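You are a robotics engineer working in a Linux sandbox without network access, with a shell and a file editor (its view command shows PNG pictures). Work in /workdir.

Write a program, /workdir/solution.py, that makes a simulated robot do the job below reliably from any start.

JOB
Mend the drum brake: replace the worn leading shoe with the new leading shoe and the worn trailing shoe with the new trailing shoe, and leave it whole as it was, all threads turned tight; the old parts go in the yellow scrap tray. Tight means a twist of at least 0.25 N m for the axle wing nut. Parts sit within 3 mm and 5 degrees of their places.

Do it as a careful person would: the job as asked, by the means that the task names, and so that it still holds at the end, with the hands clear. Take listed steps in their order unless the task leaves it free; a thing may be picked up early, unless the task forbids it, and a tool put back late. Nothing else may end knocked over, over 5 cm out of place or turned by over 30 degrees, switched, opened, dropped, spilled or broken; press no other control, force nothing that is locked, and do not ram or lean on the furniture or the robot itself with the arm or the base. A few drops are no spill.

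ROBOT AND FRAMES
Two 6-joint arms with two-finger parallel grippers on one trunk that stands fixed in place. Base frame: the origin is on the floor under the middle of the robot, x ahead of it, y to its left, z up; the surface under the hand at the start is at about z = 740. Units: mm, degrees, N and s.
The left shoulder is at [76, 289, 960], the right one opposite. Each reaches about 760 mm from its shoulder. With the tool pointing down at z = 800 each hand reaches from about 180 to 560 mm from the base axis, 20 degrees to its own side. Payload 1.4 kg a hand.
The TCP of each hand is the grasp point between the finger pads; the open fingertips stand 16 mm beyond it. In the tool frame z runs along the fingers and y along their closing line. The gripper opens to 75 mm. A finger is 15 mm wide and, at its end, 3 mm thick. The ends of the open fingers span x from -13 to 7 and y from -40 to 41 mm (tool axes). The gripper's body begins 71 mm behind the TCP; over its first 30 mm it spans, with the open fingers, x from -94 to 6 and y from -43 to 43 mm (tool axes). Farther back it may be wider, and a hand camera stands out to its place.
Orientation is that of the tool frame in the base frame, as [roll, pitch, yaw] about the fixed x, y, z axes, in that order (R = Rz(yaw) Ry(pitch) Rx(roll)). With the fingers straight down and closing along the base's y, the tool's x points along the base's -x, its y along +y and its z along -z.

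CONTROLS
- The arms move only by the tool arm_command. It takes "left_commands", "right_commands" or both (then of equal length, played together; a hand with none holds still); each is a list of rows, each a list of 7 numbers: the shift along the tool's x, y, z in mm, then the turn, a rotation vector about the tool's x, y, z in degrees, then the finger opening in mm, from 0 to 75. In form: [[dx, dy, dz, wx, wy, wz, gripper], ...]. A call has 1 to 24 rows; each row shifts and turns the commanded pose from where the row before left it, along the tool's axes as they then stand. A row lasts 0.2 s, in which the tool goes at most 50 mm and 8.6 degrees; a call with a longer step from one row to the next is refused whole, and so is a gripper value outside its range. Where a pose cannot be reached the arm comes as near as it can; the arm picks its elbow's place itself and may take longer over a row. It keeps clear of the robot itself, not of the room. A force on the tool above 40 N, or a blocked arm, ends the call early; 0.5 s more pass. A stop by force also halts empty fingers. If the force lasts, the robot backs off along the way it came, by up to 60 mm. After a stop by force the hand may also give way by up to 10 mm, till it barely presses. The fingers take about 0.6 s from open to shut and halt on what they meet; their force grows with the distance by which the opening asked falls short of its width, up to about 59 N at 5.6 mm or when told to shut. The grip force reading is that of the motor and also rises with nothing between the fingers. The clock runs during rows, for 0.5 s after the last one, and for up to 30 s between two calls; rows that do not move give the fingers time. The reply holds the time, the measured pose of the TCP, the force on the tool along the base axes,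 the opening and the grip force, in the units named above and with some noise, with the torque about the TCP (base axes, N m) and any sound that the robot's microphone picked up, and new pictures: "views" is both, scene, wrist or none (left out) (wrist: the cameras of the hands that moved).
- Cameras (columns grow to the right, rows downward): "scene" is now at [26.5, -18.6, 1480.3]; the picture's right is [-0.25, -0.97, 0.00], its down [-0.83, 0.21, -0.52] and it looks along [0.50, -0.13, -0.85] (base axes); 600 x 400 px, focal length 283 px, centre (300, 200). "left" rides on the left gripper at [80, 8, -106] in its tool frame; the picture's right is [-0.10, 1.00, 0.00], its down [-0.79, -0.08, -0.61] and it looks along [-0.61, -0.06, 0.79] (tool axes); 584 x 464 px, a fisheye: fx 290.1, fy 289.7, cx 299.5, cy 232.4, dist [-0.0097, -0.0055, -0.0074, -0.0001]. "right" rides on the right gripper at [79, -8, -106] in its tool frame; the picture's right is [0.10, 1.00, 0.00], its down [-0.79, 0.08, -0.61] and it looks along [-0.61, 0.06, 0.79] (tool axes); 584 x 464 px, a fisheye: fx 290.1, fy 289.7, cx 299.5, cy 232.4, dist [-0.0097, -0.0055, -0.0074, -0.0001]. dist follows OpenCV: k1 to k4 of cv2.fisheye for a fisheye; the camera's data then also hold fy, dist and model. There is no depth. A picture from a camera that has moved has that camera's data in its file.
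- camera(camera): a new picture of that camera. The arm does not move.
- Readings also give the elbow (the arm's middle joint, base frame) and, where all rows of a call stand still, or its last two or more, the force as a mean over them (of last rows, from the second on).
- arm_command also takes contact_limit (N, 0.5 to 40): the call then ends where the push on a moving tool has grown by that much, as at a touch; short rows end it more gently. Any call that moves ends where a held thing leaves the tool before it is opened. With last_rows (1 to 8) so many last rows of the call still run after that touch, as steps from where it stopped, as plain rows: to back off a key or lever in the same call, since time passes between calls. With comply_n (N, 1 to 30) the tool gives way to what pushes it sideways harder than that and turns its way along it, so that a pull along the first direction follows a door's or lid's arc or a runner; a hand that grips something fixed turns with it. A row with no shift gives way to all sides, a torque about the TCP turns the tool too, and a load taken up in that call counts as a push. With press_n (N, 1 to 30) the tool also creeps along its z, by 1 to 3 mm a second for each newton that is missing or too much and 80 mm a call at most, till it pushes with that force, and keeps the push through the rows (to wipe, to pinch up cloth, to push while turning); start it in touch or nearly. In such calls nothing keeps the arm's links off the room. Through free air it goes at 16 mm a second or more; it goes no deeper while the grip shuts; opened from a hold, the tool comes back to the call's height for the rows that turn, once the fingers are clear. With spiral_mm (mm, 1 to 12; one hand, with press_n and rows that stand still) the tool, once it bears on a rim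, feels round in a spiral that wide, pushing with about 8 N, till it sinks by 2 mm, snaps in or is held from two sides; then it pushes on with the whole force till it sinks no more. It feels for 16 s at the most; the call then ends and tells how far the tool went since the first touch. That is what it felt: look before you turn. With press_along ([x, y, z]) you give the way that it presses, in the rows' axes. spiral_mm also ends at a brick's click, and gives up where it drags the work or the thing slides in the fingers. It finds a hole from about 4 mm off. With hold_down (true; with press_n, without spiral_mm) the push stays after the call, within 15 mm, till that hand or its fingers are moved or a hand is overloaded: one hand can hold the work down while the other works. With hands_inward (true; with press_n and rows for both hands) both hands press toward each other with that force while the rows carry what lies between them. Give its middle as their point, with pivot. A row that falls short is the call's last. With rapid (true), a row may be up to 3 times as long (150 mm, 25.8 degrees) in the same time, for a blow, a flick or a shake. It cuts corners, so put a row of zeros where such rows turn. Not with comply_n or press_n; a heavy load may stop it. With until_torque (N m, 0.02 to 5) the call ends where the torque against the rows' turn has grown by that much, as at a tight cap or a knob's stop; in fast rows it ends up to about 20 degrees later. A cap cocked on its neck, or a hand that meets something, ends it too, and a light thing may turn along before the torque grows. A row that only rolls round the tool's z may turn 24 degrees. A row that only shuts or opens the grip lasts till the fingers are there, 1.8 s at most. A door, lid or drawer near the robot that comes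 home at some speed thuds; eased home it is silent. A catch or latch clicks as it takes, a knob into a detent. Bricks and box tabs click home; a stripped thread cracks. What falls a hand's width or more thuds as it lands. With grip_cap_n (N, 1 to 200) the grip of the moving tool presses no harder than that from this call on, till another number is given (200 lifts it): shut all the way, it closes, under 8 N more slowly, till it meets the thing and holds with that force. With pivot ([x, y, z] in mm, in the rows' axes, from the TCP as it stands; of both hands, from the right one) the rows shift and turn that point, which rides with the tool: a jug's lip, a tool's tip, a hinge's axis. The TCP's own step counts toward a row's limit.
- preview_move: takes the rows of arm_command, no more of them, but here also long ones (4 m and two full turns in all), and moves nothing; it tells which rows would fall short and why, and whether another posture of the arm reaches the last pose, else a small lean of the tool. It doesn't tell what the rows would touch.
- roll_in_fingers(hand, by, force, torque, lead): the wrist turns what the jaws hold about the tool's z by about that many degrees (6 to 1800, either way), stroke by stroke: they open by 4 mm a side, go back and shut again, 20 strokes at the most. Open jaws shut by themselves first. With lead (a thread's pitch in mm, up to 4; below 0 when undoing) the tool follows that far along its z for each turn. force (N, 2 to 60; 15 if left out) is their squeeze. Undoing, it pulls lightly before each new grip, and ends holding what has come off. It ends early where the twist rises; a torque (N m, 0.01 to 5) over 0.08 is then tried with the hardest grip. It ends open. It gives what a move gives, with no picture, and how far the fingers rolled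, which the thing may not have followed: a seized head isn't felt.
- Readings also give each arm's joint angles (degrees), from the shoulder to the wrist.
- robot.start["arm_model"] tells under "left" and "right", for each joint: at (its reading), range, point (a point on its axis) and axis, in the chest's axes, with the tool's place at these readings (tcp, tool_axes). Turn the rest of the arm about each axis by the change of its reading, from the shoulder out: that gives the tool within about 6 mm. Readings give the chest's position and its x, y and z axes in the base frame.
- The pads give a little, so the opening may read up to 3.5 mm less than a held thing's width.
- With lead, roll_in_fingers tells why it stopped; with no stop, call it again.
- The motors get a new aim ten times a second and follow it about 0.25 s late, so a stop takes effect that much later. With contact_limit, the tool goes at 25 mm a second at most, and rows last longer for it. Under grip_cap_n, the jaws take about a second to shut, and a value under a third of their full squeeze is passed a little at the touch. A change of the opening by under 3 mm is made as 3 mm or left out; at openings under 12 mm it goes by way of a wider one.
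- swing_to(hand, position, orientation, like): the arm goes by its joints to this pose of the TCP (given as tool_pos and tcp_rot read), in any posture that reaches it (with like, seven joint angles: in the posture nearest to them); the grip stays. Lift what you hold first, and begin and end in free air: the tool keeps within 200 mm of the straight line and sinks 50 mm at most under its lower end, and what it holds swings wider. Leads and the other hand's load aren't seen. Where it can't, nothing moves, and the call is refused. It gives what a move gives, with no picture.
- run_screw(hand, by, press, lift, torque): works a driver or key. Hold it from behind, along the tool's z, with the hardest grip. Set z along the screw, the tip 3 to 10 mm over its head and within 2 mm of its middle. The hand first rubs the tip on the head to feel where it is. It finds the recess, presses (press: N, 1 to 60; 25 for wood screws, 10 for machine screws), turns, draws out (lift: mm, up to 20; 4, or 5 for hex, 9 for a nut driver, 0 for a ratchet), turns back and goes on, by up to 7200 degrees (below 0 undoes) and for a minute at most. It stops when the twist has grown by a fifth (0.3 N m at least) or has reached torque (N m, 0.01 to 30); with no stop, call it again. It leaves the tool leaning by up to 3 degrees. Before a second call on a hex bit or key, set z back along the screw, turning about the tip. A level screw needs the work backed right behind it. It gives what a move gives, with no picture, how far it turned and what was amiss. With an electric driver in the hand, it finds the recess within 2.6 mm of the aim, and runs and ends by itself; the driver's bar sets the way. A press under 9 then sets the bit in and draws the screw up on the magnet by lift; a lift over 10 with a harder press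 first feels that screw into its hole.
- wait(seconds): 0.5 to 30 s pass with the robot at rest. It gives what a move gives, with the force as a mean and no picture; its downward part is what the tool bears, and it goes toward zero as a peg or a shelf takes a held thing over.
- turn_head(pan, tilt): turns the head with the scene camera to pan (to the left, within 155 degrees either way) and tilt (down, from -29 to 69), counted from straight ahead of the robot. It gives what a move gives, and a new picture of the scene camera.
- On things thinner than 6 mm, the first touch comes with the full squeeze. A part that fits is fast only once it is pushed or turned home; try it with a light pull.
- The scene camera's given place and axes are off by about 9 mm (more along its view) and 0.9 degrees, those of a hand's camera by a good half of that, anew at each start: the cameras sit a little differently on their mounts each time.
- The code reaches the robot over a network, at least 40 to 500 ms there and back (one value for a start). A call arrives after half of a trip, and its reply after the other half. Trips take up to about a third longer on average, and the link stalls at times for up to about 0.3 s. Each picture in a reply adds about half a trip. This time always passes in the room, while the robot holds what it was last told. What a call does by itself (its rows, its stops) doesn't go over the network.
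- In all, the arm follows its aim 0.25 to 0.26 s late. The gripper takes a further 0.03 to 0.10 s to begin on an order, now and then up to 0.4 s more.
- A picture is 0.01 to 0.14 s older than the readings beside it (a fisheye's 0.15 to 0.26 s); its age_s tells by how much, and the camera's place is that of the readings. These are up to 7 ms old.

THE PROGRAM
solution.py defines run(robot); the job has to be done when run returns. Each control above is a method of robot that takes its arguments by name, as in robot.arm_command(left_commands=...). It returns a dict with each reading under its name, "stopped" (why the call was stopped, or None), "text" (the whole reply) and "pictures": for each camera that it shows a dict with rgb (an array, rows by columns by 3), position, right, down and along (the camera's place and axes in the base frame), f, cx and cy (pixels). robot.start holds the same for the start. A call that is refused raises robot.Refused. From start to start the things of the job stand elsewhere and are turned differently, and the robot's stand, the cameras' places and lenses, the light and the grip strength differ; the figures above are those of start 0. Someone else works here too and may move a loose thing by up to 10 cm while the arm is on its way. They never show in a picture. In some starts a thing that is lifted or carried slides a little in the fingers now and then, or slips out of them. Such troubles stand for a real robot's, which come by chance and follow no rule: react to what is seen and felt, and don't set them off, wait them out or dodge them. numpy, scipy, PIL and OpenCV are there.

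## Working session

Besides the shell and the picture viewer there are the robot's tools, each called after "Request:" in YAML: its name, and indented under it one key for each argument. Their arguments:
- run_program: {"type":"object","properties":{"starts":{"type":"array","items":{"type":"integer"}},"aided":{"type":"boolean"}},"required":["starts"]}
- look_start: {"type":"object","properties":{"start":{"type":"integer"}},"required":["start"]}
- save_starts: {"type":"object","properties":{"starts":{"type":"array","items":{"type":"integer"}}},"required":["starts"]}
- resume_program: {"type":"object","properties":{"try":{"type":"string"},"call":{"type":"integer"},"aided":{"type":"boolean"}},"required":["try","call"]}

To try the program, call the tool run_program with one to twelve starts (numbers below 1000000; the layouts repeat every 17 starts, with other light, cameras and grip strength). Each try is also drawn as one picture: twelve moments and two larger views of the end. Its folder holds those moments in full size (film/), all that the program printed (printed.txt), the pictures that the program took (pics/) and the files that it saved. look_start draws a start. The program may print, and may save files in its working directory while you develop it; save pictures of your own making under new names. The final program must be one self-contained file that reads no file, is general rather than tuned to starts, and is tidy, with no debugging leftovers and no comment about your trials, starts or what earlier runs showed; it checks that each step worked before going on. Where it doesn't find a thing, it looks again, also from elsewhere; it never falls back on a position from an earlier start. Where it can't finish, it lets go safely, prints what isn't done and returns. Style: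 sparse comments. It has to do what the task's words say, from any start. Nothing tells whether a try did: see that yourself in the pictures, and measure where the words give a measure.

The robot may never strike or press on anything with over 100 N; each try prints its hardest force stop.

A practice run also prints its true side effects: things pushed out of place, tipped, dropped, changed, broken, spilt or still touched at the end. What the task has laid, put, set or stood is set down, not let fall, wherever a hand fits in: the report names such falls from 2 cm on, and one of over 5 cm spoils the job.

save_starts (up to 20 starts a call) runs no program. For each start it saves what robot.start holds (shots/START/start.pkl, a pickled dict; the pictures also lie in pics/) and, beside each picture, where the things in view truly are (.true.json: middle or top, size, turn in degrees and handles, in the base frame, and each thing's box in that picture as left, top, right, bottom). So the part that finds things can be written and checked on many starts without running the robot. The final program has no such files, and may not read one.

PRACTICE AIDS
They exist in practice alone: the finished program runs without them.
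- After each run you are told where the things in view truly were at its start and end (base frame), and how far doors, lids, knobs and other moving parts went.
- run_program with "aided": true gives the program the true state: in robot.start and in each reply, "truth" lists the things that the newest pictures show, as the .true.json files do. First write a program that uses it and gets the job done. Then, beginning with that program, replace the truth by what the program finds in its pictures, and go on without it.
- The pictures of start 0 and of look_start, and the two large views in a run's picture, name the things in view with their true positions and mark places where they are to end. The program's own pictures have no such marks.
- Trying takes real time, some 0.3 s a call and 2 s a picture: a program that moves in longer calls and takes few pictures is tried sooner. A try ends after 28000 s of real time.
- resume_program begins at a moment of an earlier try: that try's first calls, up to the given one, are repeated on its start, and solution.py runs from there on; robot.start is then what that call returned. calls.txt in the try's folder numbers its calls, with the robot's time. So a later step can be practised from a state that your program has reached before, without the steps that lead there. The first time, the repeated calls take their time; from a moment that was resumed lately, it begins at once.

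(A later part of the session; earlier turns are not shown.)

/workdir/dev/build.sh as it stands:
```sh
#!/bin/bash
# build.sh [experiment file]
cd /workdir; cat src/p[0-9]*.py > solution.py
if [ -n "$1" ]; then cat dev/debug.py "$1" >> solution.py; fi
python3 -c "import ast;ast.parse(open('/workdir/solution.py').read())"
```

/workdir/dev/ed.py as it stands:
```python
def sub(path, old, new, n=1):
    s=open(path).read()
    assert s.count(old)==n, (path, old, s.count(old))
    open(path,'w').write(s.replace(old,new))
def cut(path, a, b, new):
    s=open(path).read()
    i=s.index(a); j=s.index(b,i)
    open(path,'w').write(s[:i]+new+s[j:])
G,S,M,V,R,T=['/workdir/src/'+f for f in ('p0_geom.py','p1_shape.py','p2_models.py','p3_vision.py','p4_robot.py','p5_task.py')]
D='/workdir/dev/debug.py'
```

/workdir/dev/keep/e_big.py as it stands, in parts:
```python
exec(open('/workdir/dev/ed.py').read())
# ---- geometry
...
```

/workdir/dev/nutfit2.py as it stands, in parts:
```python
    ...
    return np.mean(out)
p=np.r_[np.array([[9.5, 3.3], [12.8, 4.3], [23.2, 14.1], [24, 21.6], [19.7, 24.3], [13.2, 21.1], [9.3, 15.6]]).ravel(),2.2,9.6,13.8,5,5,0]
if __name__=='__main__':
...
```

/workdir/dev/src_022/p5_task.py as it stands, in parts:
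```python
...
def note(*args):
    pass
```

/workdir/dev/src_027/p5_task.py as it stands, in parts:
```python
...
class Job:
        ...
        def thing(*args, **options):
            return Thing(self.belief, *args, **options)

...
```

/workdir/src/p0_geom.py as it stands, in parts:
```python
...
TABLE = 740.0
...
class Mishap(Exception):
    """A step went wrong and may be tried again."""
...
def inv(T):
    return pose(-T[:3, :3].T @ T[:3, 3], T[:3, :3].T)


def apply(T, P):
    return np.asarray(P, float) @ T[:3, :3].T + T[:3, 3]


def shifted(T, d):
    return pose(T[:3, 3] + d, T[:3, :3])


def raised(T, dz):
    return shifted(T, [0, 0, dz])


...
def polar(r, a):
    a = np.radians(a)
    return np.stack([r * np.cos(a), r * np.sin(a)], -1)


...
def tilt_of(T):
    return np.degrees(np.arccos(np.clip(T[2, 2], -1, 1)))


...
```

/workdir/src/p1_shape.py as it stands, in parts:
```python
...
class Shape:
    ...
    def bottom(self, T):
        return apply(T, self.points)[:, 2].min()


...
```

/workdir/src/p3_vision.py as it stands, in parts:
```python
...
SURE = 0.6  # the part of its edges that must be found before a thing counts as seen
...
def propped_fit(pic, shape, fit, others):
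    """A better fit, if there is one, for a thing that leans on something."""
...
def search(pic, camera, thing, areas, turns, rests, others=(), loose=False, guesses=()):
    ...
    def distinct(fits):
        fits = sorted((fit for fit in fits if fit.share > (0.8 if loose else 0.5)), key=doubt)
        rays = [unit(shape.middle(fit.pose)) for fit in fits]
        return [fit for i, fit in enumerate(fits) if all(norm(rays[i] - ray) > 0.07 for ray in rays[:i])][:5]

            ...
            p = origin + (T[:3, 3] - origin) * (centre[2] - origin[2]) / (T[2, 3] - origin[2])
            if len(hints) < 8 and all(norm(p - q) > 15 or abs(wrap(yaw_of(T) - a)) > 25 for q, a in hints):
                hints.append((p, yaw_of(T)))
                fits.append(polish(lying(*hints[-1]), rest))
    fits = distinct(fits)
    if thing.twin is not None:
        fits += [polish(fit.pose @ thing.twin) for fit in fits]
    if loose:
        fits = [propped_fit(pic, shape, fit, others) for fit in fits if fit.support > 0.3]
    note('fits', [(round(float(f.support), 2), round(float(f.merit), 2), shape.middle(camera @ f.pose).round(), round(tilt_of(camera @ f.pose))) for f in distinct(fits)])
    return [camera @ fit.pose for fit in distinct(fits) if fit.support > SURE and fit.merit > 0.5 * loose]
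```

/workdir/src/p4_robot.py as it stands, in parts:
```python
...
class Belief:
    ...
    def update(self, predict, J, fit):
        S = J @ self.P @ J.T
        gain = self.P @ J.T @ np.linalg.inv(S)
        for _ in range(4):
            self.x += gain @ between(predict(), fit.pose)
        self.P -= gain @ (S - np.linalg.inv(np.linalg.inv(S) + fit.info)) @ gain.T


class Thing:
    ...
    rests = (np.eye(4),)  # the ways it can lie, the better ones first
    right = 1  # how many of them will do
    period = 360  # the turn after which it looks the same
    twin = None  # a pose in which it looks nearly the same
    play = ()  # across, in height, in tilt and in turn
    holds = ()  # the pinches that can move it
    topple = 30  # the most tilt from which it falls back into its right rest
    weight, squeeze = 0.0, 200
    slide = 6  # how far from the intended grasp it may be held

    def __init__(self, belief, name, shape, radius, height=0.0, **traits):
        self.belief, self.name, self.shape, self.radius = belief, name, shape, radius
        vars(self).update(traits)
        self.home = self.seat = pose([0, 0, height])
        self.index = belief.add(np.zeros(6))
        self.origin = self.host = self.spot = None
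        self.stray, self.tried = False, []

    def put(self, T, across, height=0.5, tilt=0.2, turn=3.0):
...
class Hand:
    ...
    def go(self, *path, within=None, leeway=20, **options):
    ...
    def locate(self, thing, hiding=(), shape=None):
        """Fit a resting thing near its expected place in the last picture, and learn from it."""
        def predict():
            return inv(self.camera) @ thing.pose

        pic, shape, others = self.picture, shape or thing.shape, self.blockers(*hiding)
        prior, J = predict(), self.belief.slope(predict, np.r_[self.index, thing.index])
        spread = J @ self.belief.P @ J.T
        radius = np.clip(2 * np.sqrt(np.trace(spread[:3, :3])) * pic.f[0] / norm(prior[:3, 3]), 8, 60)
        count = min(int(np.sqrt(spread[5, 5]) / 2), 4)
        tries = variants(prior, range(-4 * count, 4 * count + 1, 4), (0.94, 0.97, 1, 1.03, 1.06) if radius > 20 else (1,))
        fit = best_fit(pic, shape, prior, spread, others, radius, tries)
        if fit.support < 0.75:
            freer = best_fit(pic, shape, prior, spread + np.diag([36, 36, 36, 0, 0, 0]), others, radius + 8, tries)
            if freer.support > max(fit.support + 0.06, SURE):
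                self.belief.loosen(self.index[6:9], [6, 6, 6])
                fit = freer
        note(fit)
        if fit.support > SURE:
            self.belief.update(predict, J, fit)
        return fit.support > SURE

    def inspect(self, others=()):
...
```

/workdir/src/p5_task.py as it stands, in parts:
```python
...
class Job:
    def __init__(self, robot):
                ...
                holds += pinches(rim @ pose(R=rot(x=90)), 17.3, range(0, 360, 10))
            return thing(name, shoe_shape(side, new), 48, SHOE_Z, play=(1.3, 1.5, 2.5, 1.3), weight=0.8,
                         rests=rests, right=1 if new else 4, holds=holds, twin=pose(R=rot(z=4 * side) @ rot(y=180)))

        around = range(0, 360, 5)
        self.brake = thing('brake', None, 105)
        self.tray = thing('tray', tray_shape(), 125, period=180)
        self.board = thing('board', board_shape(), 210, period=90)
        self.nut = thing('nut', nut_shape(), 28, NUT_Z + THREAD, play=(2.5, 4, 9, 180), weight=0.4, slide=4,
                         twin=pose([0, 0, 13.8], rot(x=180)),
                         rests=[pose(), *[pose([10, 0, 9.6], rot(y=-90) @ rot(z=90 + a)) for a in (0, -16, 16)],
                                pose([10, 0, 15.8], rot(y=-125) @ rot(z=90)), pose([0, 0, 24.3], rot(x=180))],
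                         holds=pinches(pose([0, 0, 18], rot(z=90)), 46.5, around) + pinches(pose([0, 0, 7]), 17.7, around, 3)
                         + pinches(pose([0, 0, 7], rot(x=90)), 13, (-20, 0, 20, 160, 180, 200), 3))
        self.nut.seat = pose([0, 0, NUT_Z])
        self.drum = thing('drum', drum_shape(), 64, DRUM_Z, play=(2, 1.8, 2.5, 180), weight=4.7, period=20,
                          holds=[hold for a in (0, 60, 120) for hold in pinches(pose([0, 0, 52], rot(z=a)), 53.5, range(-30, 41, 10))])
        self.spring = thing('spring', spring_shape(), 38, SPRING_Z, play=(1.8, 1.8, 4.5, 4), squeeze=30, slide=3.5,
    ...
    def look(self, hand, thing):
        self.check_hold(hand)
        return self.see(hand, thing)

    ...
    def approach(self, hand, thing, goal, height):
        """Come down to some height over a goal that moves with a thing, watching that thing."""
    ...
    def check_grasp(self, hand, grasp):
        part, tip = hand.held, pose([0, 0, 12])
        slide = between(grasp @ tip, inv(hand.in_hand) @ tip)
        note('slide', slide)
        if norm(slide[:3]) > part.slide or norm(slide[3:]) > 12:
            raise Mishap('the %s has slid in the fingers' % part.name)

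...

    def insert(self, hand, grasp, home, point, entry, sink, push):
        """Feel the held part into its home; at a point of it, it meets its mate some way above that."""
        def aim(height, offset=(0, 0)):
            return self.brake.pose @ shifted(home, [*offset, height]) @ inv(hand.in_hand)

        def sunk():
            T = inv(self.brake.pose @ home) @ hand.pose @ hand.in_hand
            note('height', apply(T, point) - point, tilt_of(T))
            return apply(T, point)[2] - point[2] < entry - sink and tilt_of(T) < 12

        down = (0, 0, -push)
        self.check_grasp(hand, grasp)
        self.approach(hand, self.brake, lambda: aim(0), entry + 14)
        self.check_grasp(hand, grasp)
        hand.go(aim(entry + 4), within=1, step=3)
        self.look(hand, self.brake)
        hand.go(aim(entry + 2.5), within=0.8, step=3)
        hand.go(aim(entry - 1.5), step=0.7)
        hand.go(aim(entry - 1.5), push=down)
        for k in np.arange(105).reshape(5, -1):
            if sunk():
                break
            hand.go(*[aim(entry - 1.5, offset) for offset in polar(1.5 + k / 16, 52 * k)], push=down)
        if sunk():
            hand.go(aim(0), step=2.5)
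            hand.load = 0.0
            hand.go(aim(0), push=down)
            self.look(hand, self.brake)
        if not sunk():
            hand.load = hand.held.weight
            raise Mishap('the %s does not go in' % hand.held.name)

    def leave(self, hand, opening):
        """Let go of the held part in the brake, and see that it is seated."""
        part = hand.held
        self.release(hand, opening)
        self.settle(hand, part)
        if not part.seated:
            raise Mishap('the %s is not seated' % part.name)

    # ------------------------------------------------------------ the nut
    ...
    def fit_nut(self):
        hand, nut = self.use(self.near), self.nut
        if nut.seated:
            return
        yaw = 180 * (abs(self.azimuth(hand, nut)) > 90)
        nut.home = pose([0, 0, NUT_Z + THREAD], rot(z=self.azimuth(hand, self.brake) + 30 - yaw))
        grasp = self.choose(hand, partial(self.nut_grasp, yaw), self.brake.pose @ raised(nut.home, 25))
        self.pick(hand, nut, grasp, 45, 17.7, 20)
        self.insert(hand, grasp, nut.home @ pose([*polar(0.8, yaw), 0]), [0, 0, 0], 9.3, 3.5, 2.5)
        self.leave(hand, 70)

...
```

```bash
cd /workdir; cat dev/debug.py; echo -----; cat dev/all.py; echo -----; cat dev/t4.py; echo ----; cat dev/sum.sh dev/n.sh; ls dev; ls runs | tail -20
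```

```text
# ================================================================ development hooks
import pickle, time, os, traceback
np.set_printoptions(precision=1, suppress=True, linewidth=200)
_n = [0]
_last = {}
CALLS = [0]
ROBOT = [None]
import builtins
QUIET = [False]


def print(*a, **kw):
    line = ' '.join(map(str, a))
    if QUIET[0]:
        with open('notes.txt', 'a') as f:
            f.write(line + '\n')
    if not QUIET[0] or any(w in line for w in ('FAILED', 'Stopped', 'Both shoes', 'Traceback')):
        builtins.print(line, **kw)


def note(*args):
    if isinstance(args[0], Fit):
        return _last.update(fit=args[0])
    print('   ', *[round(float(a), 2) if isinstance(a, float) else between(np.eye(4), a) if getattr(a, "shape", 0) == (4, 4) else a for a in args], '@%d' % CALLS[0])


def overlay(pic, shape, M, others=(), tag=''):
    P, kind, uv, n = pic.edges(shape, M, others)
    lo, hi = (uv.min(0), uv.max(0)) if len(P) else (np.zeros(2), np.array([584, 464]))
    size = max(120, (hi - lo).max() + 50)
    sc = 560 / size
    o = (lo + hi) / 2 - size / 2
    im = cv2.warpAffine(pic.rgb, np.array([[sc, 0, -o[0] * sc], [0, sc, -o[1] * sc]]), (560, 560), flags=cv2.INTER_CUBIC)
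    im = np.clip(im * (200 / max(np.percentile(im, 97), 60)), 0, 255).astype(np.uint8)
    if len(P):
        off, st = pic.match(kind, uv, n, 2)
        for p, g in zip(uv, (st > 1.8) & (abs(off) < 0.9)):
            cv2.circle(im, tuple(np.round((p - o) * sc * 16).astype(int)), 15, (0, 255, 0) if g else (255, 0, 0), -1, cv2.LINE_AA, 4)
    im = np.ascontiguousarray(im[::-1, ::-1, ::-1])
    cv2.putText(im, tag, (4, 30), 0, 0.45, (0, 255, 255), 1)
    return im


_best = best_fit


def best_fit(pic, shape, prior, spread, others=(), *a, **kw):
    fit = _best(pic, shape, prior, spread, others, *a, **kw)
    _last.update(fit=fit, pic=pic, shape=shape, prior=prior, spread=spread, others=others)
    return fit


def _report(kind, hand, name, T=None):
    fit = _last['fit']
    _n[0] += 1
    tag = '%d %s %s %s sup %.2f sh %.2f d %s' % (_n[0], hand.side[0], kind, name, fit.support, fit.share, between(_last['prior'], fit.pose))
    print('  ', tag, *(() if T is None else ('at', T[:3, 3] - [0, 0, TABLE], rotvec(T[:3, :3]))), '@%d' % CALLS[0])
    cv2.imwrite('ov%03d.jpg' % _n[0], overlay(_last['pic'], _last['shape'], fit.pose, _last['others'], tag))


def _wrap(cls, name, after):
    f = getattr(cls, name)

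    def g(*a, **kw):
        r = f(*a, **kw)
        after(r, *a)
        return r
    setattr(cls, name, g)


_wrap(Hand, 'locate', lambda r, h, thing, *a: _report('see' if r else 'MISS', h, thing.name, thing.pose))
_wrap(Hand, 'inspect', lambda r, h, *a: _report('held' if r else 'NOTHELD', h, h.held.name, h.pose @ h.in_hand))
_wrap(Job, 'measure', lambda r, job, h, part, *a: _report('meas', h, part.name))
_wrap(Hand, 'calibrate', lambda r, h, *a: note('cal', h.side, r, h.mount[:3, 3]))
_wrap(Job, 'choose', lambda r, *a: note('lean', round(180 - tilt_of(r))))
_wrap(Job, 'lift', lambda r, job, h, *a: note('width', h.width))
_search = search


def search(pic, camera, thing, *a, **kw):
    t = time.time()
    T = _search(pic, camera, thing, *a, **kw)
    note('search', thing.name, T[0] if T else 'NONE', '%.0fs' % (time.time() - t))
    return T


class Spy:
    def __init__(self, robot):
        self._r = robot
        self.truth = {t['name']: t for t in robot.start.get('truth', [])}
        self.start, self.t = robot.start, 0

    def __getattr__(self, name):
        f = getattr(self._r, name)
        if name == 'Refused':
            return f

        def call(**kw):
            rep = f(**kw)
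            CALLS[0] += 1
            self.t = rep.get('t', self.t)
            pickle.dump((CALLS[0], name, kw, {k: v for k, v in rep.items() if k != 'pictures'}), open('log.pkl', 'ab'))
            self.truth.update({t['name']: t for t in rep.get('truth', [])})
            self.last = rep
            extra = {k: v for k, v in rep.items() if v is not None and not k.startswith(('left_', 'right_', 'chest', 'head', 'stopped in')) and k not in ('text', 't', 'truth', 'pictures', 'taken', 'stops so far') and 'joints allow' not in k}
            if extra:
                print('  !! call', CALLS[0], name, extra)
            return rep
        return call


def tr(*names):
    for k, t in ROBOT[0].truth.items():
        if any(n in k for n in names) and 'centre' in t:
            print('    truth', t['name'], t['centre'], 'yaw', t['yaw'], 'tilt', t['tilt'], t['foot_top_z'])


def objects(job):
    return [job, job.belief, *job.hands, job.brake, job.tray, job.board, job.nut, job.drum, job.spring, *job.shoes]


def save(job, k, tag='st'):
    obs = objects(job)

    class P(pickle.Pickler):
        def persistent_id(self, o):
            return next((i for i, x in enumerate(obs) if x is o), None)
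    skip = ('robot', 'bare', 'shape', 'twin', 'picture', 'reply', 'rests', 'radius', 'weight', 'play', 'period', 'holds', 'slide', 'squeeze', 'topple', 'right') 
    with open('%s%02d_%d.pkl' % (tag, k, CALLS[0]), 'wb') as f:
        P(f).dump([{a: v for a, v in o.__dict__.items() if a not in skip or o is job and a == 'right'} for o in obs])


def upgrade(job):
    """Bring a state saved by an older version up to date."""
    for p in job.parts:
        p.__dict__.setdefault('tried', [])
    if isinstance(job.blocked, list):
        job.blocked = None
        for side in (-1, 1):
            job.new[side].spot = job.new[side].spot @ pose([0, 26 * side, 0])


def begin(robot):
    """Returns the job and the first step to do."""
    robot = ROBOT[0] = Spy(robot)
    QUIET[0] = True
    if robot.start['t'] < 1:
        return Job(robot), 0
    path = open('/workdir/dev/resume.txt').read().strip()
    robot.start = pickle.load(open('/workdir/shots/0/start.pkl', 'rb'))
    job = Job(robot)
    obs = objects(job)

    class U(pickle.Unpickler):
        def persistent_load(self, i):
            return obs[i]
    for o, d in zip(obs, U(open(path, 'rb')).load()):
        o.__dict__.update(d)
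    upgrade(job)
    job.dress()
    k, CALLS[0] = map(int, path.split('/')[-1][2:-4].split('_'))
    rep = robot.wait(seconds=0.5)
    for h in job.hands:
        h.note(rep)
    if '/mi' in path:
        STEP[0] = k
        try:
            job.recover(job.active)
        except Mishap as e:
            print('MISHAP in first recovery', e)
    return job, k


STEP = [0]
_recover0 = Job.recover


def _recover(self, hand):
    save(self, STEP[0], 'mi')
    return _recover0(self, hand)


Job.recover = _recover


def play(job, first, last=99):
    for k, (name, step) in list(enumerate(job.steps()))[first:last]:
        print('STEP', k, name, '@%d' % CALLS[0], 't %.0f' % ROBOT[0].t)
        try:
            STEP[0] = k
            job.attempt(step)
        except (Trouble, Mishap) as e:
            print('FAILED', k, name, repr(e), '@%d' % CALLS[0])
            job.let_go()
            return False
        except Exception:
            print(traceback.format_exc())
            return False
        save(job, k + 1)
    return True
-----


def run(robot):
    job, first = begin(robot)
    play(job, first, 99)
    tr('')
-----


_rng = [None]
PLAN, LIFTS = {}, {}
_lift, _drive = Job.lift, Hand.drive


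class Seq:
    def __init__(self, v): self.v = list(v)
    def __float__(self): return float(self.v.pop(0) if len(self.v) > 1 else self.v[0])


def lift(self, hand, part, height):
    key = part.name + ('-out' if part.host else '-in')
    LIFTS['now'] = key
    return _lift(self, hand, part, height)


def drive(self, aims, **options):
    key = LIFTS.get('now')
    if self.held and key in PLAN and len(aims) > 4:
        if PLAN[key] < len(aims) - 3:
            n, g = min(PLAN.pop(key), 20), self.grip
            self.grip = Seq([g] * n + [min(self.width + 12, 75)])
            try:
                _drive(self, aims[:n + 3])
            except Mishap:
                pass
            print('    INJECT', key, (self.pose @ self.in_hand)[:3, 3] - [0, 0, TABLE], '@%d' % CALLS[0])
            self.set_grip(0)
            raise Mishap('injected')
        PLAN[key] = max(0, PLAN[key] - (len(aims) - 3))
    return _drive(self, aims, **options)


Job.lift, Hand.drive = lift, drive
_recover1 = Job.recover


def recover(self, hand):
    part = hand.held
    try:
        _recover1(self, hand)
    finally:
        if part: tr(part.name)


Job.recover = recover


def run(robot):
    rng = np.random.default_rng(int(abs(robot.start['left_force'][0] * 1000 + robot.start['pictures']['left']['rgb'].sum())))
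    keys = ['nut-out', 'drum-out', 'spring-out', 'worn leading shoe-out', 'worn trailing shoe-out', 'new leading shoe-in',
            'new trailing shoe-in', 'spring-in', 'drum-in', 'nut-in']
    odds = np.array([2, .5, 2, 1, 1, 1.5, 1.5, 2, .5, 2])
    if robot.start['t'] < 1:
        PLAN.update({str(k): int(rng.integers(10, 30)) for k in rng.choice(keys, 4, replace=False, p=odds / odds.sum())})
    print('PLAN', PLAN)
    job, first = begin(robot)
    play(job, first, 11)
    tr('')
----
#!/bin/bash
# short digest of a run's notes.txt
for d in "$@"; do echo "=== $d $(grep -E ' cal ' $d/notes.txt | awk '{printf "%s ",$3}')"; grep -E "STEP|!!|MISHAP|FAILED|MISS|NOTHELD|NONE|height|stray|place [^0]|place 0 [^0]|seat|slide|Trace|Error|search .*@[0-9]{3}" $d/notes.txt | grep -v "torque grew" | sed "s/arm_command {'stopped': 'stopped in//; s/; the commanded pose.*//; s/, approached as far as the arm can//; s/^\(STEP [0-9]*\) .*@\([0-9]*\).*/\1@\2/; s/ @[0-9]*$//" | cut -c1-130 | sed 's/^ *//' | uniq | head -${N:-70} | tr '\n' ';' | sed 's/  */ /g; s/\[ /[/g; s/height /h/g; s/slide /sl/g; s/STEP /|/g'; echo; awk '/ sup /{for(i=1;i<=NF;i++) if($i=="sup" && $(i+1)<0.6) printf "%s:%s %s %s %s; ", $1,$3,$4,$(i+1),$NF}' $d/notes.txt; echo; done
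#!/bin/bash
# n.sh run from to : the notes between two calls, compact
awk -v a=$2 -v b=${3:-99999} '{ if (match($0,/@[0-9]+/)) c=substr($0,RSTART+1,RLENGTH-1)+0; if (c>=a && c<=b) print }' /workdir/runs/$1/notes.txt | sed "s/array//g; s/np.float64//g; s/np.int64//g; s/arm_command {'stopped': 'stopped in//; s/; the commanded pose.*//; s/  */ /g; s/\[ /[/g; s/(\[/[/g; s/\])/]/g; s/\.,/,/g; s/ sh [0-9.]*//" | grep -v "^ turn \|^ lean\|^ width\|^ search" | cut -c1-${W:-200}
all.py
b2.sh
bench.py
build.sh
calls.py
debug.py
ed.py
f1.py
f2.py
fit0.py
flip.py
geo.py
id3.py
ident.py
ident2.py
keep
kin.py
last.txt
layouts.py
lg.py
lib0.py
m_drum.py
m_drum2.py
m_fing.py
m_fing2.py
m_in.py
m_new.py
m_nut.py
m_nut2.py
mont.py
n.sh
nuterr.py
nutfit.py
nutfit2.py
pics.py
plan_test.py
reach.py
resume.txt
rp.py
sharp.py
src_022
src_027
src_030
src_031
src_032
src_034
src_035
src_old
sum.sh
t1.py
t2.py
t3.py
t4.py
v1.py
x1.py
x10.py
x11.py
x12.py
x13.py
x2.py
x3.py
x4.py
x5.py
x6.py
x7.py
x8.py
x9.py
034_start408
034_start409
034_start410
034_start411
035_start311
035_start313
035_start315
035_start316
035_start317
035_start318
035_start319
035_start320
035_start321
035_start322
037_start311
037_start313
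037_start315
037_start316
037_start317
037_start320
```

```bash
cd /workdir; cp -r src dev/src_037; grep -n "INJECT\|MISHAP\|FAILED\|STEP" runs/037_start317/notes.txt | cut -c1-170; cat dev/rp.py; cat dev/bench.py
```

```text
1:STEP 0 find the things @0 t 0
26:STEP 1 take off the nut @30 t 68
84:STEP 2 take off the drum @187 t 384
93:STEP 3 take out the spring @217 t 433
102:STEP 4 scrap the worn leading shoe @240 t 472
113:    INJECT worn leading shoe-out [ 533.5 -182.    32.8] @269
114:    MISHAP injected @270
124:STEP 5 fit the new leading shoe @283 t 579
132:    INJECT new leading shoe-in [516.5  90.9 165.9] @302
133:    MISHAP injected @303
167:STEP 6 scrap the worn trailing shoe @364 t 747
180:STEP 7 fit the new trailing shoe @400 t 806
189:    INJECT new trailing shoe-in [517.1  96.   77.4] @419
190:    MISHAP injected @420
227:STEP 8 refit the spring @481 t 976
249:STEP 9 refit the drum @522 t 1039
271:STEP 10 put on the nut @569 t 1113
278:    MISHAP the nut has slid in the fingers @585
282:    INJECT nut-in [282.2 -61.6  40.4] @589
284:    MISHAP injected @590
304:    MISHAP the nut was not where it had been @621
314:    MISHAP the nut was not where it had been @639
324:    MISHAP the nut was not where it had been @656
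331:    MISHAP the nut cannot be picked up @666
338:    MISHAP the nut cannot be picked up @676
345:    MISHAP the nut cannot be picked up @686
352:    MISHAP the nut cannot be picked up @696
385:FAILED 10 put on the nut Trouble('the nut was not found') @764
"""Offline replay: exec this with SRC set; replay(run, state_file, hooks) reruns the program on logged replies."""
import pickle, os, json, glob, sys
SRC = globals().get('SRC', '/workdir/src')
exec(''.join(open(f).read() for f in sorted(glob.glob(SRC + '/p*.py'))))
exec(open('/workdir/dev/debug.py').read())
from PIL import Image
os.makedirs('/tmp/rp', exist_ok=True)
def load(run):
    f=open('/workdir/runs/%s/log.pkl'%run,'rb'); L={}
    while True:
        try: r=pickle.load(f); L[r[0]]=r
        except EOFError: return L
def loadpic(p):
    d=json.load(open(p[:-4]+'.json')); d['rgb']=np.array(Image.open(p).convert('RGB')); return d
class End(Exception): pass
class Replay:
    class Refused(Exception): pass
    def __init__(self, run, call):
        self.L, self.c = load(run), call
        files=sorted(glob.glob('/workdir/runs/%s/pics/*.png'%run), key=lambda f:int(os.path.basename(f).split('_')[0]))
        files=[f for f in files if not os.path.basename(f).startswith('000')]
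        self.files=dict(zip([c for c in self.L if self.L[c][1] in('camera','turn_head')], files))
        self.start=pickle.load(open('/workdir/shots/0/start.pkl','rb'))
    def __getattr__(self, name):
        def call(**kw):
            self.c+=1; CALLS[0]=self.c
            if self.c not in self.L: raise End()
            _,n,k,rep=self.L[self.c]
            if n!=name: raise End('diverged at %d'%self.c)
            rep=dict(rep)
            if self.c in self.files: rep['pictures']={kw.get('camera','scene'):loadpic(self.files[self.c])}
            return rep
        return call
def restore(run, k):
    path=glob.glob('/workdir/runs/%s/%s.pkl'%(run,'st%02d_*'%k if isinstance(k,int) else 'mi*_'+k))[0]
    call=int(path[:-4].split('_')[-1])
    robot=Replay(run,call); robot.t=0; ROBOT[0]=robot; CALLS[0]=call
    job=Job(robot); obs=objects(job)
    class U(pickle.Unpickler):
        def persistent_load(self,i): return obs[i]
    for o,d in zip(obs,U(open(path,'rb')).load()): o.__dict__.update(d)
    (upgrade(job) if 'src_027' not in SRC else None); job.dress(); os.chdir('/tmp/rp')
    return job
"""bench.py name half : search benchmark on stored pictures"""
exec(open('/workdir/dev/rp.py').read())
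TRUE={'nut':'axle wing nut','spring':'red horseshoe spring','drum':'brake drum'}
def cases(name,per=3):
    rng=np.random.default_rng(0); out=[]
    for run in sorted(r for r in os.listdir('/workdir/runs') if 30<=int(r[:3])<=32 and glob.glob('/workdir/runs/%s/st01_*'%r)):
        rp=Replay(run,0); sts=sorted((int(f[:-4].split('_')[-1]),int(f.split('/st')[-1][:2])) for f in glob.glob('/workdir/runs/%s/st[0-9]*'%run)); mine=[]
        for c,f in rp.files.items():
            _,n,k,r=rp.L[c]
            if n!='camera' or c<sts[0][0]: continue
            t=next((t for t in r.get('truth',[]) if t['name']==TRUE.get(name,name)),None)
            if not t or t['foot_top_z'][0]>755: continue
            d=json.load(open(f[:-4]+'.json')); v=np.array(t['centre'])-d['position']
            if not 170<norm(v)<340 or v@d['along']/norm(v)<0.77: continue
            if v@d['down']/norm(v)>0.05 and abs(v@d['right'])/norm(v)<0.55: continue
            mine.append((run,max(k for a,k in sts if a<=c),c,k['camera'],t['centre'],t['tilt'],round(norm(v))))
        odd=[m for m in mine if 30<m[5]<150]; rng.shuffle(mine); rng.shuffle(odd)
        out+=sorted(set(map(lambda m:(*m[:4],tuple(m[4]),*m[5:]),mine[:per]+odd[:4]+[m for m in mine if run=='032_start313'])))
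    return out
def note(*a):
    if a[0]=='fits': FITS.extend(a[1])
def one(name,case,draw=False):
    global FITS
    run,k,c,side,centre,tilt,dist=case
    job=restore(run,k); rp=ROBOT[0]; part=next(p for p in job.parts if p.name==name); hand=getattr(job,side)
    part.put(pose(centre),30); job.dress(); hand.note(rp.L[c-1][3]); pic=Picture(loadpic(rp.files[c])); hand.picture=pic; hand.snap=lambda *a: pic
    FITS=[]; t=time.time(); rng=np.random.default_rng(c)
    r=job.seek(hand,part,[(np.r_[centre[:2]+rng.uniform(-60,60,2),TABLE],150)])
    ray=unit(np.array(centre)-hand.camera[:3,3]); good=lambda p: norm(unit(p-hand.camera[:3,3])-ray)<0.09
    tr_=[f for f in FITS if good(f[2])][:1]; fa=[f for f in FITS if not good(f[2])][:1]
    ok=bool(r) and good(part.shape.middle(r[0]))
    print('%s %d t%d d%d'%(run[-3:],c,tilt,dist),'OK ' if ok else 'BAD','true',[(f[0],f[1],f[3],round(f[2][2]-centre[2])) for f in tr_],'false',[(f[0],f[1]) for f in fa],'%.0fs'%(time.time()-t),flush=True)
    if not ok or (fa and tr_ and fa[0][0]+fa[0][1]>tr_[0][0]+tr_[0][1]-0.15):
        for i,T in enumerate(r[:2]): cv2.imwrite('/tmp/rp/b_%s_%d_%d.png'%(run[-3:],c,i),overlay(pic,part.shape,inv(hand.camera)@T,hand.blockers(),'%s %d'%(run[-3:],c)))
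    return ok,tr_,fa,job,hand,part,pic,r
if __name__=='__main__':
    name=sys.argv[1]; C=cases(name,int(sys.argv[3]) if len(sys.argv)>3 else 1)[int(sys.argv[2])::2]
    R=[one(name,c)[:3] for c in C]
    print('ok',sum(r[0] for r in R),'of',len(R),'true',np.mean([r[1][0][:2] for r in R if r[1]],0)*100,'false',np.mean([r[2][0][:2] for r in R if r[2]],0)*100)
```

```bash
cd /workdir; W=230 dev/n.sh 037_start317 569 770
```

```text
 132 l see brake sup 0.88 d [0.8 0.4 0.2 -0.2 0. 0. ] at [517. 94.3 0.1] [-0.1 0.1 6.4] @569
 133 l meas drum sup 0.95 d [-0.3 0.2 0.2 0. 0.1 -0.1] @569
 seat [-0.3 0.2 37.2 0. 0.1 -0.1] @569
STEP 10 put on the nut @569 t 1113
 134 l see nut sup 0.85 d [-0.3 -0.1 -0.7 -0.2 -0. -0.3] at [282.6 -61.2 0.2] [-1.4 0.1 -58. ] @573
 135 l see nut sup 0.77 d [-0.2 0.4 2.4 -0.5 -0. 0.1] at [282.6 -61. 0.5] [-1.8 0.2 -58. ] @576
 136 l held nut sup 0.75 d [2.3 -3.4 -3. -4.2 11.6 -0.1] at [280.1 -63.3 14.1] [0.4 13.3 -58. ] @585
 slide [4.3 1.1 -3.4 -3.9 -11.7 1.4] @585
 MISHAP the nut has slid in the fingers @585
 137 l held nut sup 0.75 d [-0. 0.1 0. -0.1 -0.1 0.5] at [280.2 -63.1 14.1] [0.3 13.2 -57.5] @587
 place 0 [283. -60. 752.1] 32 -58 @587
 !! call 589 arm_command {'heard': 'thud'}
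 INJECT nut-in [282.2 -61.6 40.4] @589
 truth axle wing nut [372.0, -159.0, 750.0] yaw -137.0 tilt 90 [733.0, 766.0]
 MISHAP injected @590
 fits [(0.61, 0.63, [475, 52, 766.], 95), (0.55, 0.49, [481, -147, 751.], 1), (0.51, 0.41, [393, -167, 747.], 124), (0.49, 0.33, [461, 18, 750.], 86)] @596
 fits [(0.59, 0.5, [464, 102, 759.], 160), (0.41, 0.34, [463, 51, 773.], 1), (0.49, 0.38, [484, 35, 777.], 90), (0.44, 0.4, [451, 76, 796.], 86), (0.45, 0.29, [465, 16, 735.], 120)] @600
 fits [(0.75, 0.57, [372, -167, 748.], 95), (0.69, 0.25, [154, -3, 742.], 3), (0.49, 0.34, [161, -93, 750.], 177), (0.32, 0.3, [182, -227, 750.], 4)] @603
 fits [(0.65, 0.58, [372, -165, 747.], 93)] @607
 138 l see nut sup 0.64 d [0.6 2.1 1.8 0.5 0.3 0. ] at [363.6 -155.4 10.1] [-24.6 106.3 -92.2] @607
 truth axle wing nut [372.0, -159.0, 750.0] yaw -137.0 tilt 90 [733.0, 766.0]
 stray 6 3 93 26 -50 59.5 to 90 @607
 139 l see nut sup 0.68 d [0. -0.1 -1.3 -0.2 -0.3 0. ] at [363.6 -155.8 10.1] [-24.9 105.8 -92.2] @611
 140 l MISS nut sup 0.52 d [-1.4 -1.5 0.2 -0. -0.3 0.1] at [363.6 -155.8 10.1] [-24.9 105.8 -92.2] @614
 fits [(0.85, 0.77, [373, -168, 745.], 91), (0.75, 0.53, [474, -164, 761.], 107), (0.55, 0.46, [498, 37, 757.], 88), (0.52, 0.51, [524, -127, 754.], 88), (0.63, 0.4, [502, -201, 750.], 170)] @617
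 fits [(0.72, 0.65, [372, -167, 749.], 90), (0.48, 0.39, [396, -152, 750.], 89)] @621
 141 l see nut sup 0.71 d [0.3 0.6 0.6 -0.1 -0.1 0. ] at [363.6 -157.7 9.5] [-23.7 103.7 -93.3] @621
 MISHAP the nut was not where it had been @621
 stray 5 3 90 29 -49 59.5 to 90 @624
 142 l see nut sup 0.70 d [-1.8 0.5 -0.1 -0. -0.2 0.3] at [363.3 -157.7 9.5] [-24.2 103.6 -93.2] @627
 143 l MISS nut sup 0.54 d [-2.4 -2.6 -0.5 0.2 -0.2 0.3] at [363.3 -157.7 9.5] [-24.2 103.6 -93.2] @632
 fits [(0.82, 0.64, [371, -168, 747.], 92), (0.66, 0.47, [477, -172, 752.], 177), (0.48, 0.43, [528, -127, 755.], 178), (0.43, 0.38, [571, -168, 751.], 92), (0.55, 0.4, [502, 45, 752.], 77)] @635
 fits [(0.76, 0.7, [370, -165, 752.], 86), (0.5, 0.37, [397, -155, 748.], 89)] @639
 144 l see nut sup 0.74 d [-0.8 -1.8 -1.5 1. 0.1 -0.2] at [362.5 -156.5 9.1] [-21.7 98.8 -98.9] @639
 MISHAP the nut was not where it had been @639
 stray 1 6 85 8 39 26 to 90 @642
 145 l see nut sup 0.63 d [-2.8 -1.6 -1.5 -0.5 -0.8 1.8] at [362.2 -155.9 9.2] [-21.4 98.8 -97.3] @646
 146 l MISS nut sup 0.58 d [0.3 0.2 -0.4 0. -0.4 0.5] at [362.2 -155.9 9.2] [-21.4 98.8 -97.3] @649
 fits [(0.86, 0.79, [370, -169, 742.], 93), (0.65, 0.53, [481, -174, 744.], 126), (0.55, 0.48, [492, 35, 756.], 88), (0.66, 0.47, [509, -122, 762.], 120), (0.57, 0.49, [454, 16, 754.], 78)] @652
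 fits [(0.74, 0.67, [370, -167, 747.], 91), (0.51, 0.38, [394, -153, 749.], 91)] @656
 147 l see nut sup 0.74 d [0.8 1.7 1.4 0.3 -0.2 0.1] at [361.9 -157.7 9. ] [-23.6 103.3 -92. ] @656
 MISHAP the nut was not where it had been @656
 fits [(0.85, 0.71, [372, -168, 744.], 93), (0.61, 0.55, [482, -172, 747.], 125), (0.6, 0.47, [485, 37, 763.], 87), (0.5, 0.41, [516, -125, 757.], 88), (0.42, 0.31, [568, -166, 751.], 92)] @662
 fits [(0.69, 0.61, [370, -166, 749.], 91)] @666
 148 l see nut sup 0.68 d [0.1 -0.1 -0.1 -0.1 -0.3 0.2] at [362.3 -157. 9.3] [-23.6 103.4 -91.6] @666
 MISHAP the nut cannot be picked up @666
 fits [(0.85, 0.77, [371, -166, 747.], 93), (0.63, 0.57, [485, 37, 765.], 87), (0.68, 0.55, [480, -167, 752.], 90), (0.6, 0.37, [530, -127, 745.], 126), (0.54, 0.47, [529, -212, 754.], 93)] @672
 fits [(0.73, 0.67, [370, -166, 749.], 91), (0.52, 0.43, [399, -157, 745.], 125)] @676
 149 l see nut sup 0.73 d [0. 0.2 0.1 0.3 0.1 -0.1] at [362.1 -157.2 9.3] [-24. 103.9 -91.4] @676
 MISHAP the nut cannot be picked up @676
 fits [(0.82, 0.67, [371, -168, 745.], 92), (0.64, 0.51, [485, -175, 746.], 90), (0.58, 0.49, [496, 37, 754.], 90), (0.6, 0.52, [500, -116, 774.], 160), (0.48, 0.41, [534, -218, 752.], 92)] @682
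 fits [(0.72, 0.63, [370, -167, 747.], 91), (0.53, 0.39, [399, -165, 739.], 148)] @686
 150 l see nut sup 0.71 d [0.6 1.2 1. -0.3 -0.1 0.1] at [362.1 -157.7 9. ] [-24.7 103.8 -92. ] @686
 MISHAP the nut cannot be picked up @686
 fits [(0.82, 0.75, [370, -167, 747.], 92), (0.64, 0.51, [478, -167, 753.], 123), (0.52, 0.41, [495, 37, 756.], 90), (0.54, 0.34, [529, -131, 747.], 127), (0.58, 0.43, [519, -204, 774.], 122)] @692
 fits [(0.66, 0.57, [369, -168, 749.], 90), (0.51, 0.34, [398, -158, 744.], 96)] @696
 151 l see nut sup 0.67 d [-0.4 -0.5 -0.4 -0.1 0.1 0.1] at [361.3 -158.3 9.4] [-23.6 103.5 -92.3] @696
 MISHAP the nut cannot be picked up @696
 stray 1 6 91 47 -49 59.5 to 90 @699
 152 l see nut sup 0.70 d [-3. -4.4 -2.7 -0. -1. 1.1] at [360.5 -157.3 9.5] [-23.7 102.6 -91.4] @705
 153 l see nut sup 0.66 d [1.1 -0.9 -0.3 -0.1 -0.4 0.3] at [360.2 -157.3 9.5] [-24.4 102.4 -91.4] @709
 fits [(0.86, 0.82, [385, -135, 744.], 16), (0.62, 0.49, [525, -220, 754.], 92), (0.62, 0.48, [474, -162, 753.], 85), (0.61, 0.47, [515, -122, 753.], 123), (0.59, 0.44, [498, 28, 767.], 47)] @717
 fits [(0.76, 0.7, [391, -144, 735.], 144), (0.41, 0.29, [409, -153, 749.], 91)] @721
 fits [(0.95, 0.85, [393, -138, 732.], 145), (0.6, 0.44, [477, -166, 747.], 95)] @724
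 fits [(0.81, 0.73, [391, -144, 732.], 145), (0.45, 0.38, [389, -152, 754.], 123)] @728
 fits [(0.9, 0.8, [386, -136, 744.], 17), (0.54, 0.53, [486, 51, 742.], 91), (0.56, 0.42, [483, -130, 747.], 90), (0.59, 0.39, [480, -170, 745.], 127)] @731
 fits [(0.76, 0.7, [390, -147, 732.], 143)] @735
 fits [(0.96, 0.69, [390, -139, 733.], 148), (0.66, 0.63, [477, -170, 744.], 125), (0.56, 0.47, [508, -126, 752.], 126), (0.51, 0.37, [526, -212, 761.], 86), (0.36, 0.2, [552, -164, 753.], 94)] @738
 fits [(0.55, 0.44, [495, -191, 768.], 179), (0.56, 0.46, [470, -160, 763.], 123), (0.45, 0.4, [475, -143, 762.], 89)] @742
 fits [(0.85, 0.77, [384, -137, 749.], 25), (0.62, 0.51, [473, -162, 764.], 118), (0.66, 0.43, [552, -143, 738.], 7), (0.57, 0.43, [544, -207, 760.], 109), (0.43, 0.36, [569, -179, 749.], 90)] @745
 fits [(0.73, 0.64, [391, -146, 732.], 143)] @749
 fits [(0.57, 0.41, [468, -158, 765.], 124), (0.54, 0.41, [479, -122, 767.], 125), (0.52, 0.48, [497, -185, 779.], 94)] @753
 fits [(0.8, 0.79, [382, -129, 752.], 7), (0.61, 0.52, [477, 52, 753.], 92), (0.56, 0.51, [460, 80, 749.], 2), (0.67, 0.45, [436, 112, 745.], 124), (0.59, 0.41, [471, 109, 748.], 124)] @756
 fits [(0.71, 0.67, [392, -147, 732.], 142), (0.42, 0.33, [397, -153, 747.], 126)] @760
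 fits [(0.54, 0.44, [463, 97, 758.], 125), (0.56, 0.4, [497, 16, 728.], 129), (0.45, 0.35, [474, 52, 761.], 91), (0.43, 0.35, [463, 67, 767.], 3)] @764
FAILED 10 put on the nut Trouble('the nut was not found') @764
 truth brake back plate [520.0, 93.0, 798.0] yaw -84.0 tilt 0 [740.0, 856.0]
 truth new leading shoe [523.0, 66.0, 785.0] yaw -82.0 tilt 0 [776.0, 794.0]
 truth new trailing shoe [517.0, 119.0, 785.0] yaw 96.0 tilt 180 [776.0, 794.0]
 truth brake drum [520.0, 93.0, 807.0] yaw -84.0 tilt 0 [777.0, 837.0]
 truth axle wing nut [387.0, -127.0, 754.0] yaw 174.0 tilt 23 [733.0, 776.0]
 truth brake parts board [545.0, 392.0, 749.0] yaw -90.0 tilt 0 [740.0, 759.0]
 truth yellow scrap tray [525.0, -167.0, 757.0] yaw -52.0 tilt 0 [740.0, 775.0]
 truth drum brake leaflet [823.0, 146.0, 873.0] yaw -90.0 tilt 0 [740.0, 1005.0]
 truth red horseshoe spring [524.0, 93.0, 785.0] yaw -83.0 tilt 0 [780.0, 791.0]
 truth worn leading shoe [549.0, -199.0, 753.0] yaw -55.0 tilt 0 [744.0, 762.0]
 truth worn trailing shoe [499.0, -139.0, 753.0] yaw 128.0 tilt 180 [744.0, 762.0]
```

```bash
cd /workdir; cat > /tmp/e.py <<'EOF'
exec(open('/workdir/dev/ed.py').read())
sub(M, "[[9.5, 3.3], [12.8, 4.3], [23.2", "[[9.5, 1.6], [14.3, 4.3], [23.2")
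sub(R, "    slide = 6  # how far from the intended grasp it may be held\n",
       "    slide = 6  # how far from the intended grasp it may be held\n    sure = SURE  # the same for it, where it is expected\n")
sub(R, "    sure = SURE  # the same for it, where it is expected\n", "    sure = SURE  # the part of its edges that will do where it is expected\n")
sub(R, """        if fit.support > SURE:
            self.belief.update(predict, J, fit)
        return fit.support > SURE
""", """        if fit.support > thing.sure:
            self.belief.update(predict, J, fit)
        return fit.support > thing.sure
""")
sub(T, "play=(2.5, 4, 9, 180), weight=0.4, slide=4,\n", "play=(2.5, 4, 9, 180), weight=0.4, slide=4, sure=0.47,\n")
sub(D, "'topple', 'right') ", "'topple', 'right', 'sure') ")
sub(V, """        fits = sorted((fit for fit in fits if fit.share > (0.8 if loose else 0.5)), key=doubt)
""", """        fits = sorted((fit for fit in fits if fit.share > (0.8 if loose else 0.5)
                       and TABLE - shape.bottom(camera @ fit.pose) < 0.13 * (origin[2] - TABLE)), key=doubt)
""")
sub(V, "fits = [propped_fit(pic, shape, fit, others) for fit in fits if fit.support > 0.3]",
       "fits += [propped_fit(pic, shape, fit, others) for fit in fits if fit.support > 0.3]")
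cut(T, "    def insert(self", "    def leave(self", '''    def insert(self, hand, grasp, home, point, entry, sink, push):
        """Feel the held part into its home; at a point of it, it meets its mate some way above that."""
        def aim(height, offset=(0, 0)):
            return self.brake.pose @ shifted(home, [*offset, height]) @ inv(hand.in_hand)

        def depth():
            T = inv(self.brake.pose @ home) @ hand.pose @ hand.in_hand
            note('height', apply(T, point) - point, tilt_of(T))
            return entry + point[2] - apply(T, point)[2] if tilt_of(T) < 12 else 0

        down = (0, 0, -push)
        self.check_grasp(hand, grasp)
        self.approach(hand, self.brake, lambda: aim(0), entry + 14)
        for _ in range(3):
            self.check_grasp(hand, grasp)
            hand.go(aim(entry + 4), within=1, step=3)
            self.look(hand, self.brake)
            hand.go(aim(entry + 2.5), within=0.8, step=3)
            hand.go(aim(entry - 1.5), step=0.7)
            hand.go(aim(entry - 1.5), push=down)
            touch = depth()
            for k in np.arange(105).reshape(5, -1):
                if depth() > sink:
                    break
                hand.go(*[aim(entry - 1.5, offset) for offset in polar(1.5 + k / 16, 52 * k)], push=down)
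            if depth() > sink:
                hand.go(aim(0), step=2.5)
                hand.load = 0.0
                hand.go(aim(0), push=down)
                self.look(hand, self.brake)
                hand.load = hand.held.weight
            if depth() > sink:
                return
            # Pictures err most along the line of sight, and the height of the touch tells by how much.
            sight = (inv(self.brake.pose) @ hand.camera - raised(home, entry))[:3, 3]
            home = shifted(home, sight / sight[2] * np.clip(-touch, -3, 3))
            hand.go(raised(hand.pose, 10), step=3)
            self.look(hand, self.brake)
        raise Mishap('the %s does not go in' % hand.held.name)

''')
sub(T, "[0, 0, 0], 9.3, 3.5, 2.5)", "[0, 0, 0], 9.9, 4.1, 2.5)")
EOF
python3 /tmp/e.py; grep -n "hand.load" src/p5_task.py
```

```text
83:            hand.held, hand.load = None, 0.0
105:            hand.held, hand.load = None, 0.0
383:        hand.held, hand.in_hand, hand.load = part, inv(hand.pose) @ part.pose, part.weight
392:        hand.held, hand.load = None, 0.0
517:                hand.load = 0.0
520:                hand.load = hand.held.weight
```

```bash
cd /workdir; cat > /tmp/e.py <<'EOF'
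exec(open('/workdir/dev/ed.py').read())
sub(T, """                self.look(hand, self.brake)
                hand.load = hand.held.weight
            if depth() > sink:
                return
""", """                self.look(hand, self.brake)
            if depth() > sink:
                return
""")
sub(T, """np.clip(-touch, -3, 3))
            hand.go(raised(hand.pose, 10), step=3)
""", """np.clip(-touch, -3, 3) * (touch < sink))
            hand.load = hand.held.weight
            hand.go(raised(hand.pose, 10), step=3)
""")
EOF
python3 /tmp/e.py; dev/build.sh dev/t4.py; nproc; (timeout 560 python3 dev/bench.py nut 0 > /tmp/b0.txt 2>&1 & timeout 560 python3 dev/bench.py nut 1 > /tmp/b1.txt 2>&1; wait); tail -n 25 /tmp/b0.txt /tmp/b1.txt | sed 's/np.float64//g' | cut -c1-130
```

```text
2
==> /tmp/b0.txt <==
206 459 t0 d244 OK  true [(0.88, 0.82, 1, -9)] false [(0.75, 0.53)] 15s
211 574 t0 d245 OK  true [(0.87, 0.82, 2, -3)] false [(0.47, 0.35)] 11s
214 425 t0 d295 OK  true [(0.85, 0.7, 1, 1)] false [(0.51, 0.44)] 11s
217 518 t0 d245 OK  true [(0.88, 0.78, 2, -9)] false [(0.66, 0.49)] 11s
219 410 t0 d291 OK  true [(0.85, 0.77, 1, 0)] false [(0.6, 0.61)] 13s
300 163 t90 d297 OK  true [(0.84, 0.69, 94, -9)] false [(0.61, 0.53)] 14s
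300 171 t90 d202 OK  true [] false [(0.66, 0.58)] 20s
302 254 t0 d256 OK  true [(0.76, 0.74, 3, -8)] false [(0.49, 0.43)] 12s
305 492 t99 d170 BAD true [] false [] 14s
307 176 t90 d269 OK  true [(0.68, 0.58, 93, -7)] false [(0.73, 0.6)] 14s
307 520 t90 d185 OK  true [(0.79, 0.72, 92, -8)] false [(0.27, 0.2)] 15s
307 584 t126 d304 OK  true [(0.61, 0.53, 5, 2)] false [(0.67, 0.35)] 12s
313 173 t0 d281 OK  true [(0.85, 0.87, 1, -3)] false [(0.54, 0.51)] 12s
313 198 t0 d256 OK  true [(0.76, 0.75, 2, -11)] false [(0.67, 0.51)] 14s
ok 13 of 14 true [80.2 73.1] false [58.7 47.2]

==> /tmp/b1.txt <==
209 403 t0 d287 OK  true [(0.85, 0.74, 0, -1)] false [(0.46, 0.33)] 15s
212 183 t0 d279 OK  true [(0.87, 0.72, 3, -11)] false [(0.58, 0.53)] 14s
216 260 t0 d204 OK  true [(0.9, 0.81, 0, -3)] false [(0.62, 0.63)] 17s
218 483 t0 d247 OK  true [(0.8, 0.78, 2, -8)] false [(0.49, 0.45)] 14s
220 506 t0 d243 OK  true [(0.85, 0.71, 2, -12)] false [(0.48, 0.43)] 15s
300 167 t90 d322 OK  true [(0.81, 0.7, 94, -15)] false [(0.66, 0.54)] 14s
301 534 t0 d244 OK  true [(0.86, 0.78, 2, -9)] false [(0.53, 0.43)] 13s
305 457 t0 d242 OK  true [(0.85, 0.82, 2, -7)] false [(0.63, 0.4)] 12s
306 512 t0 d247 OK  true [(0.92, 0.85, 1, -11)] false [(0.7, 0.5)] 13s
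307 513 t90 d279 OK  true [(0.68, 0.63, 92, -12)] false [(0.56, 0.5)] 12s
307 581 t126 d284 OK  true [(0.62, 0.54, 131, -1)] false [(0.46, 0.23)] 14s
311 179 t0 d285 OK  true [(0.92, 0.82, 2, -9)] false [(0.71, 0.65)] 14s
313 177 t0 d296 OK  true [(0.89, 0.83, 0, -2)] false [(0.56, 0.47)] 13s
315 393 t0 d262 OK  true [(0.81, 0.74, 2, -8)] false [(0.58, 0.47)] 14s
ok 14 of 14 true [83.1 74.8] false [57.3 46.9]
```

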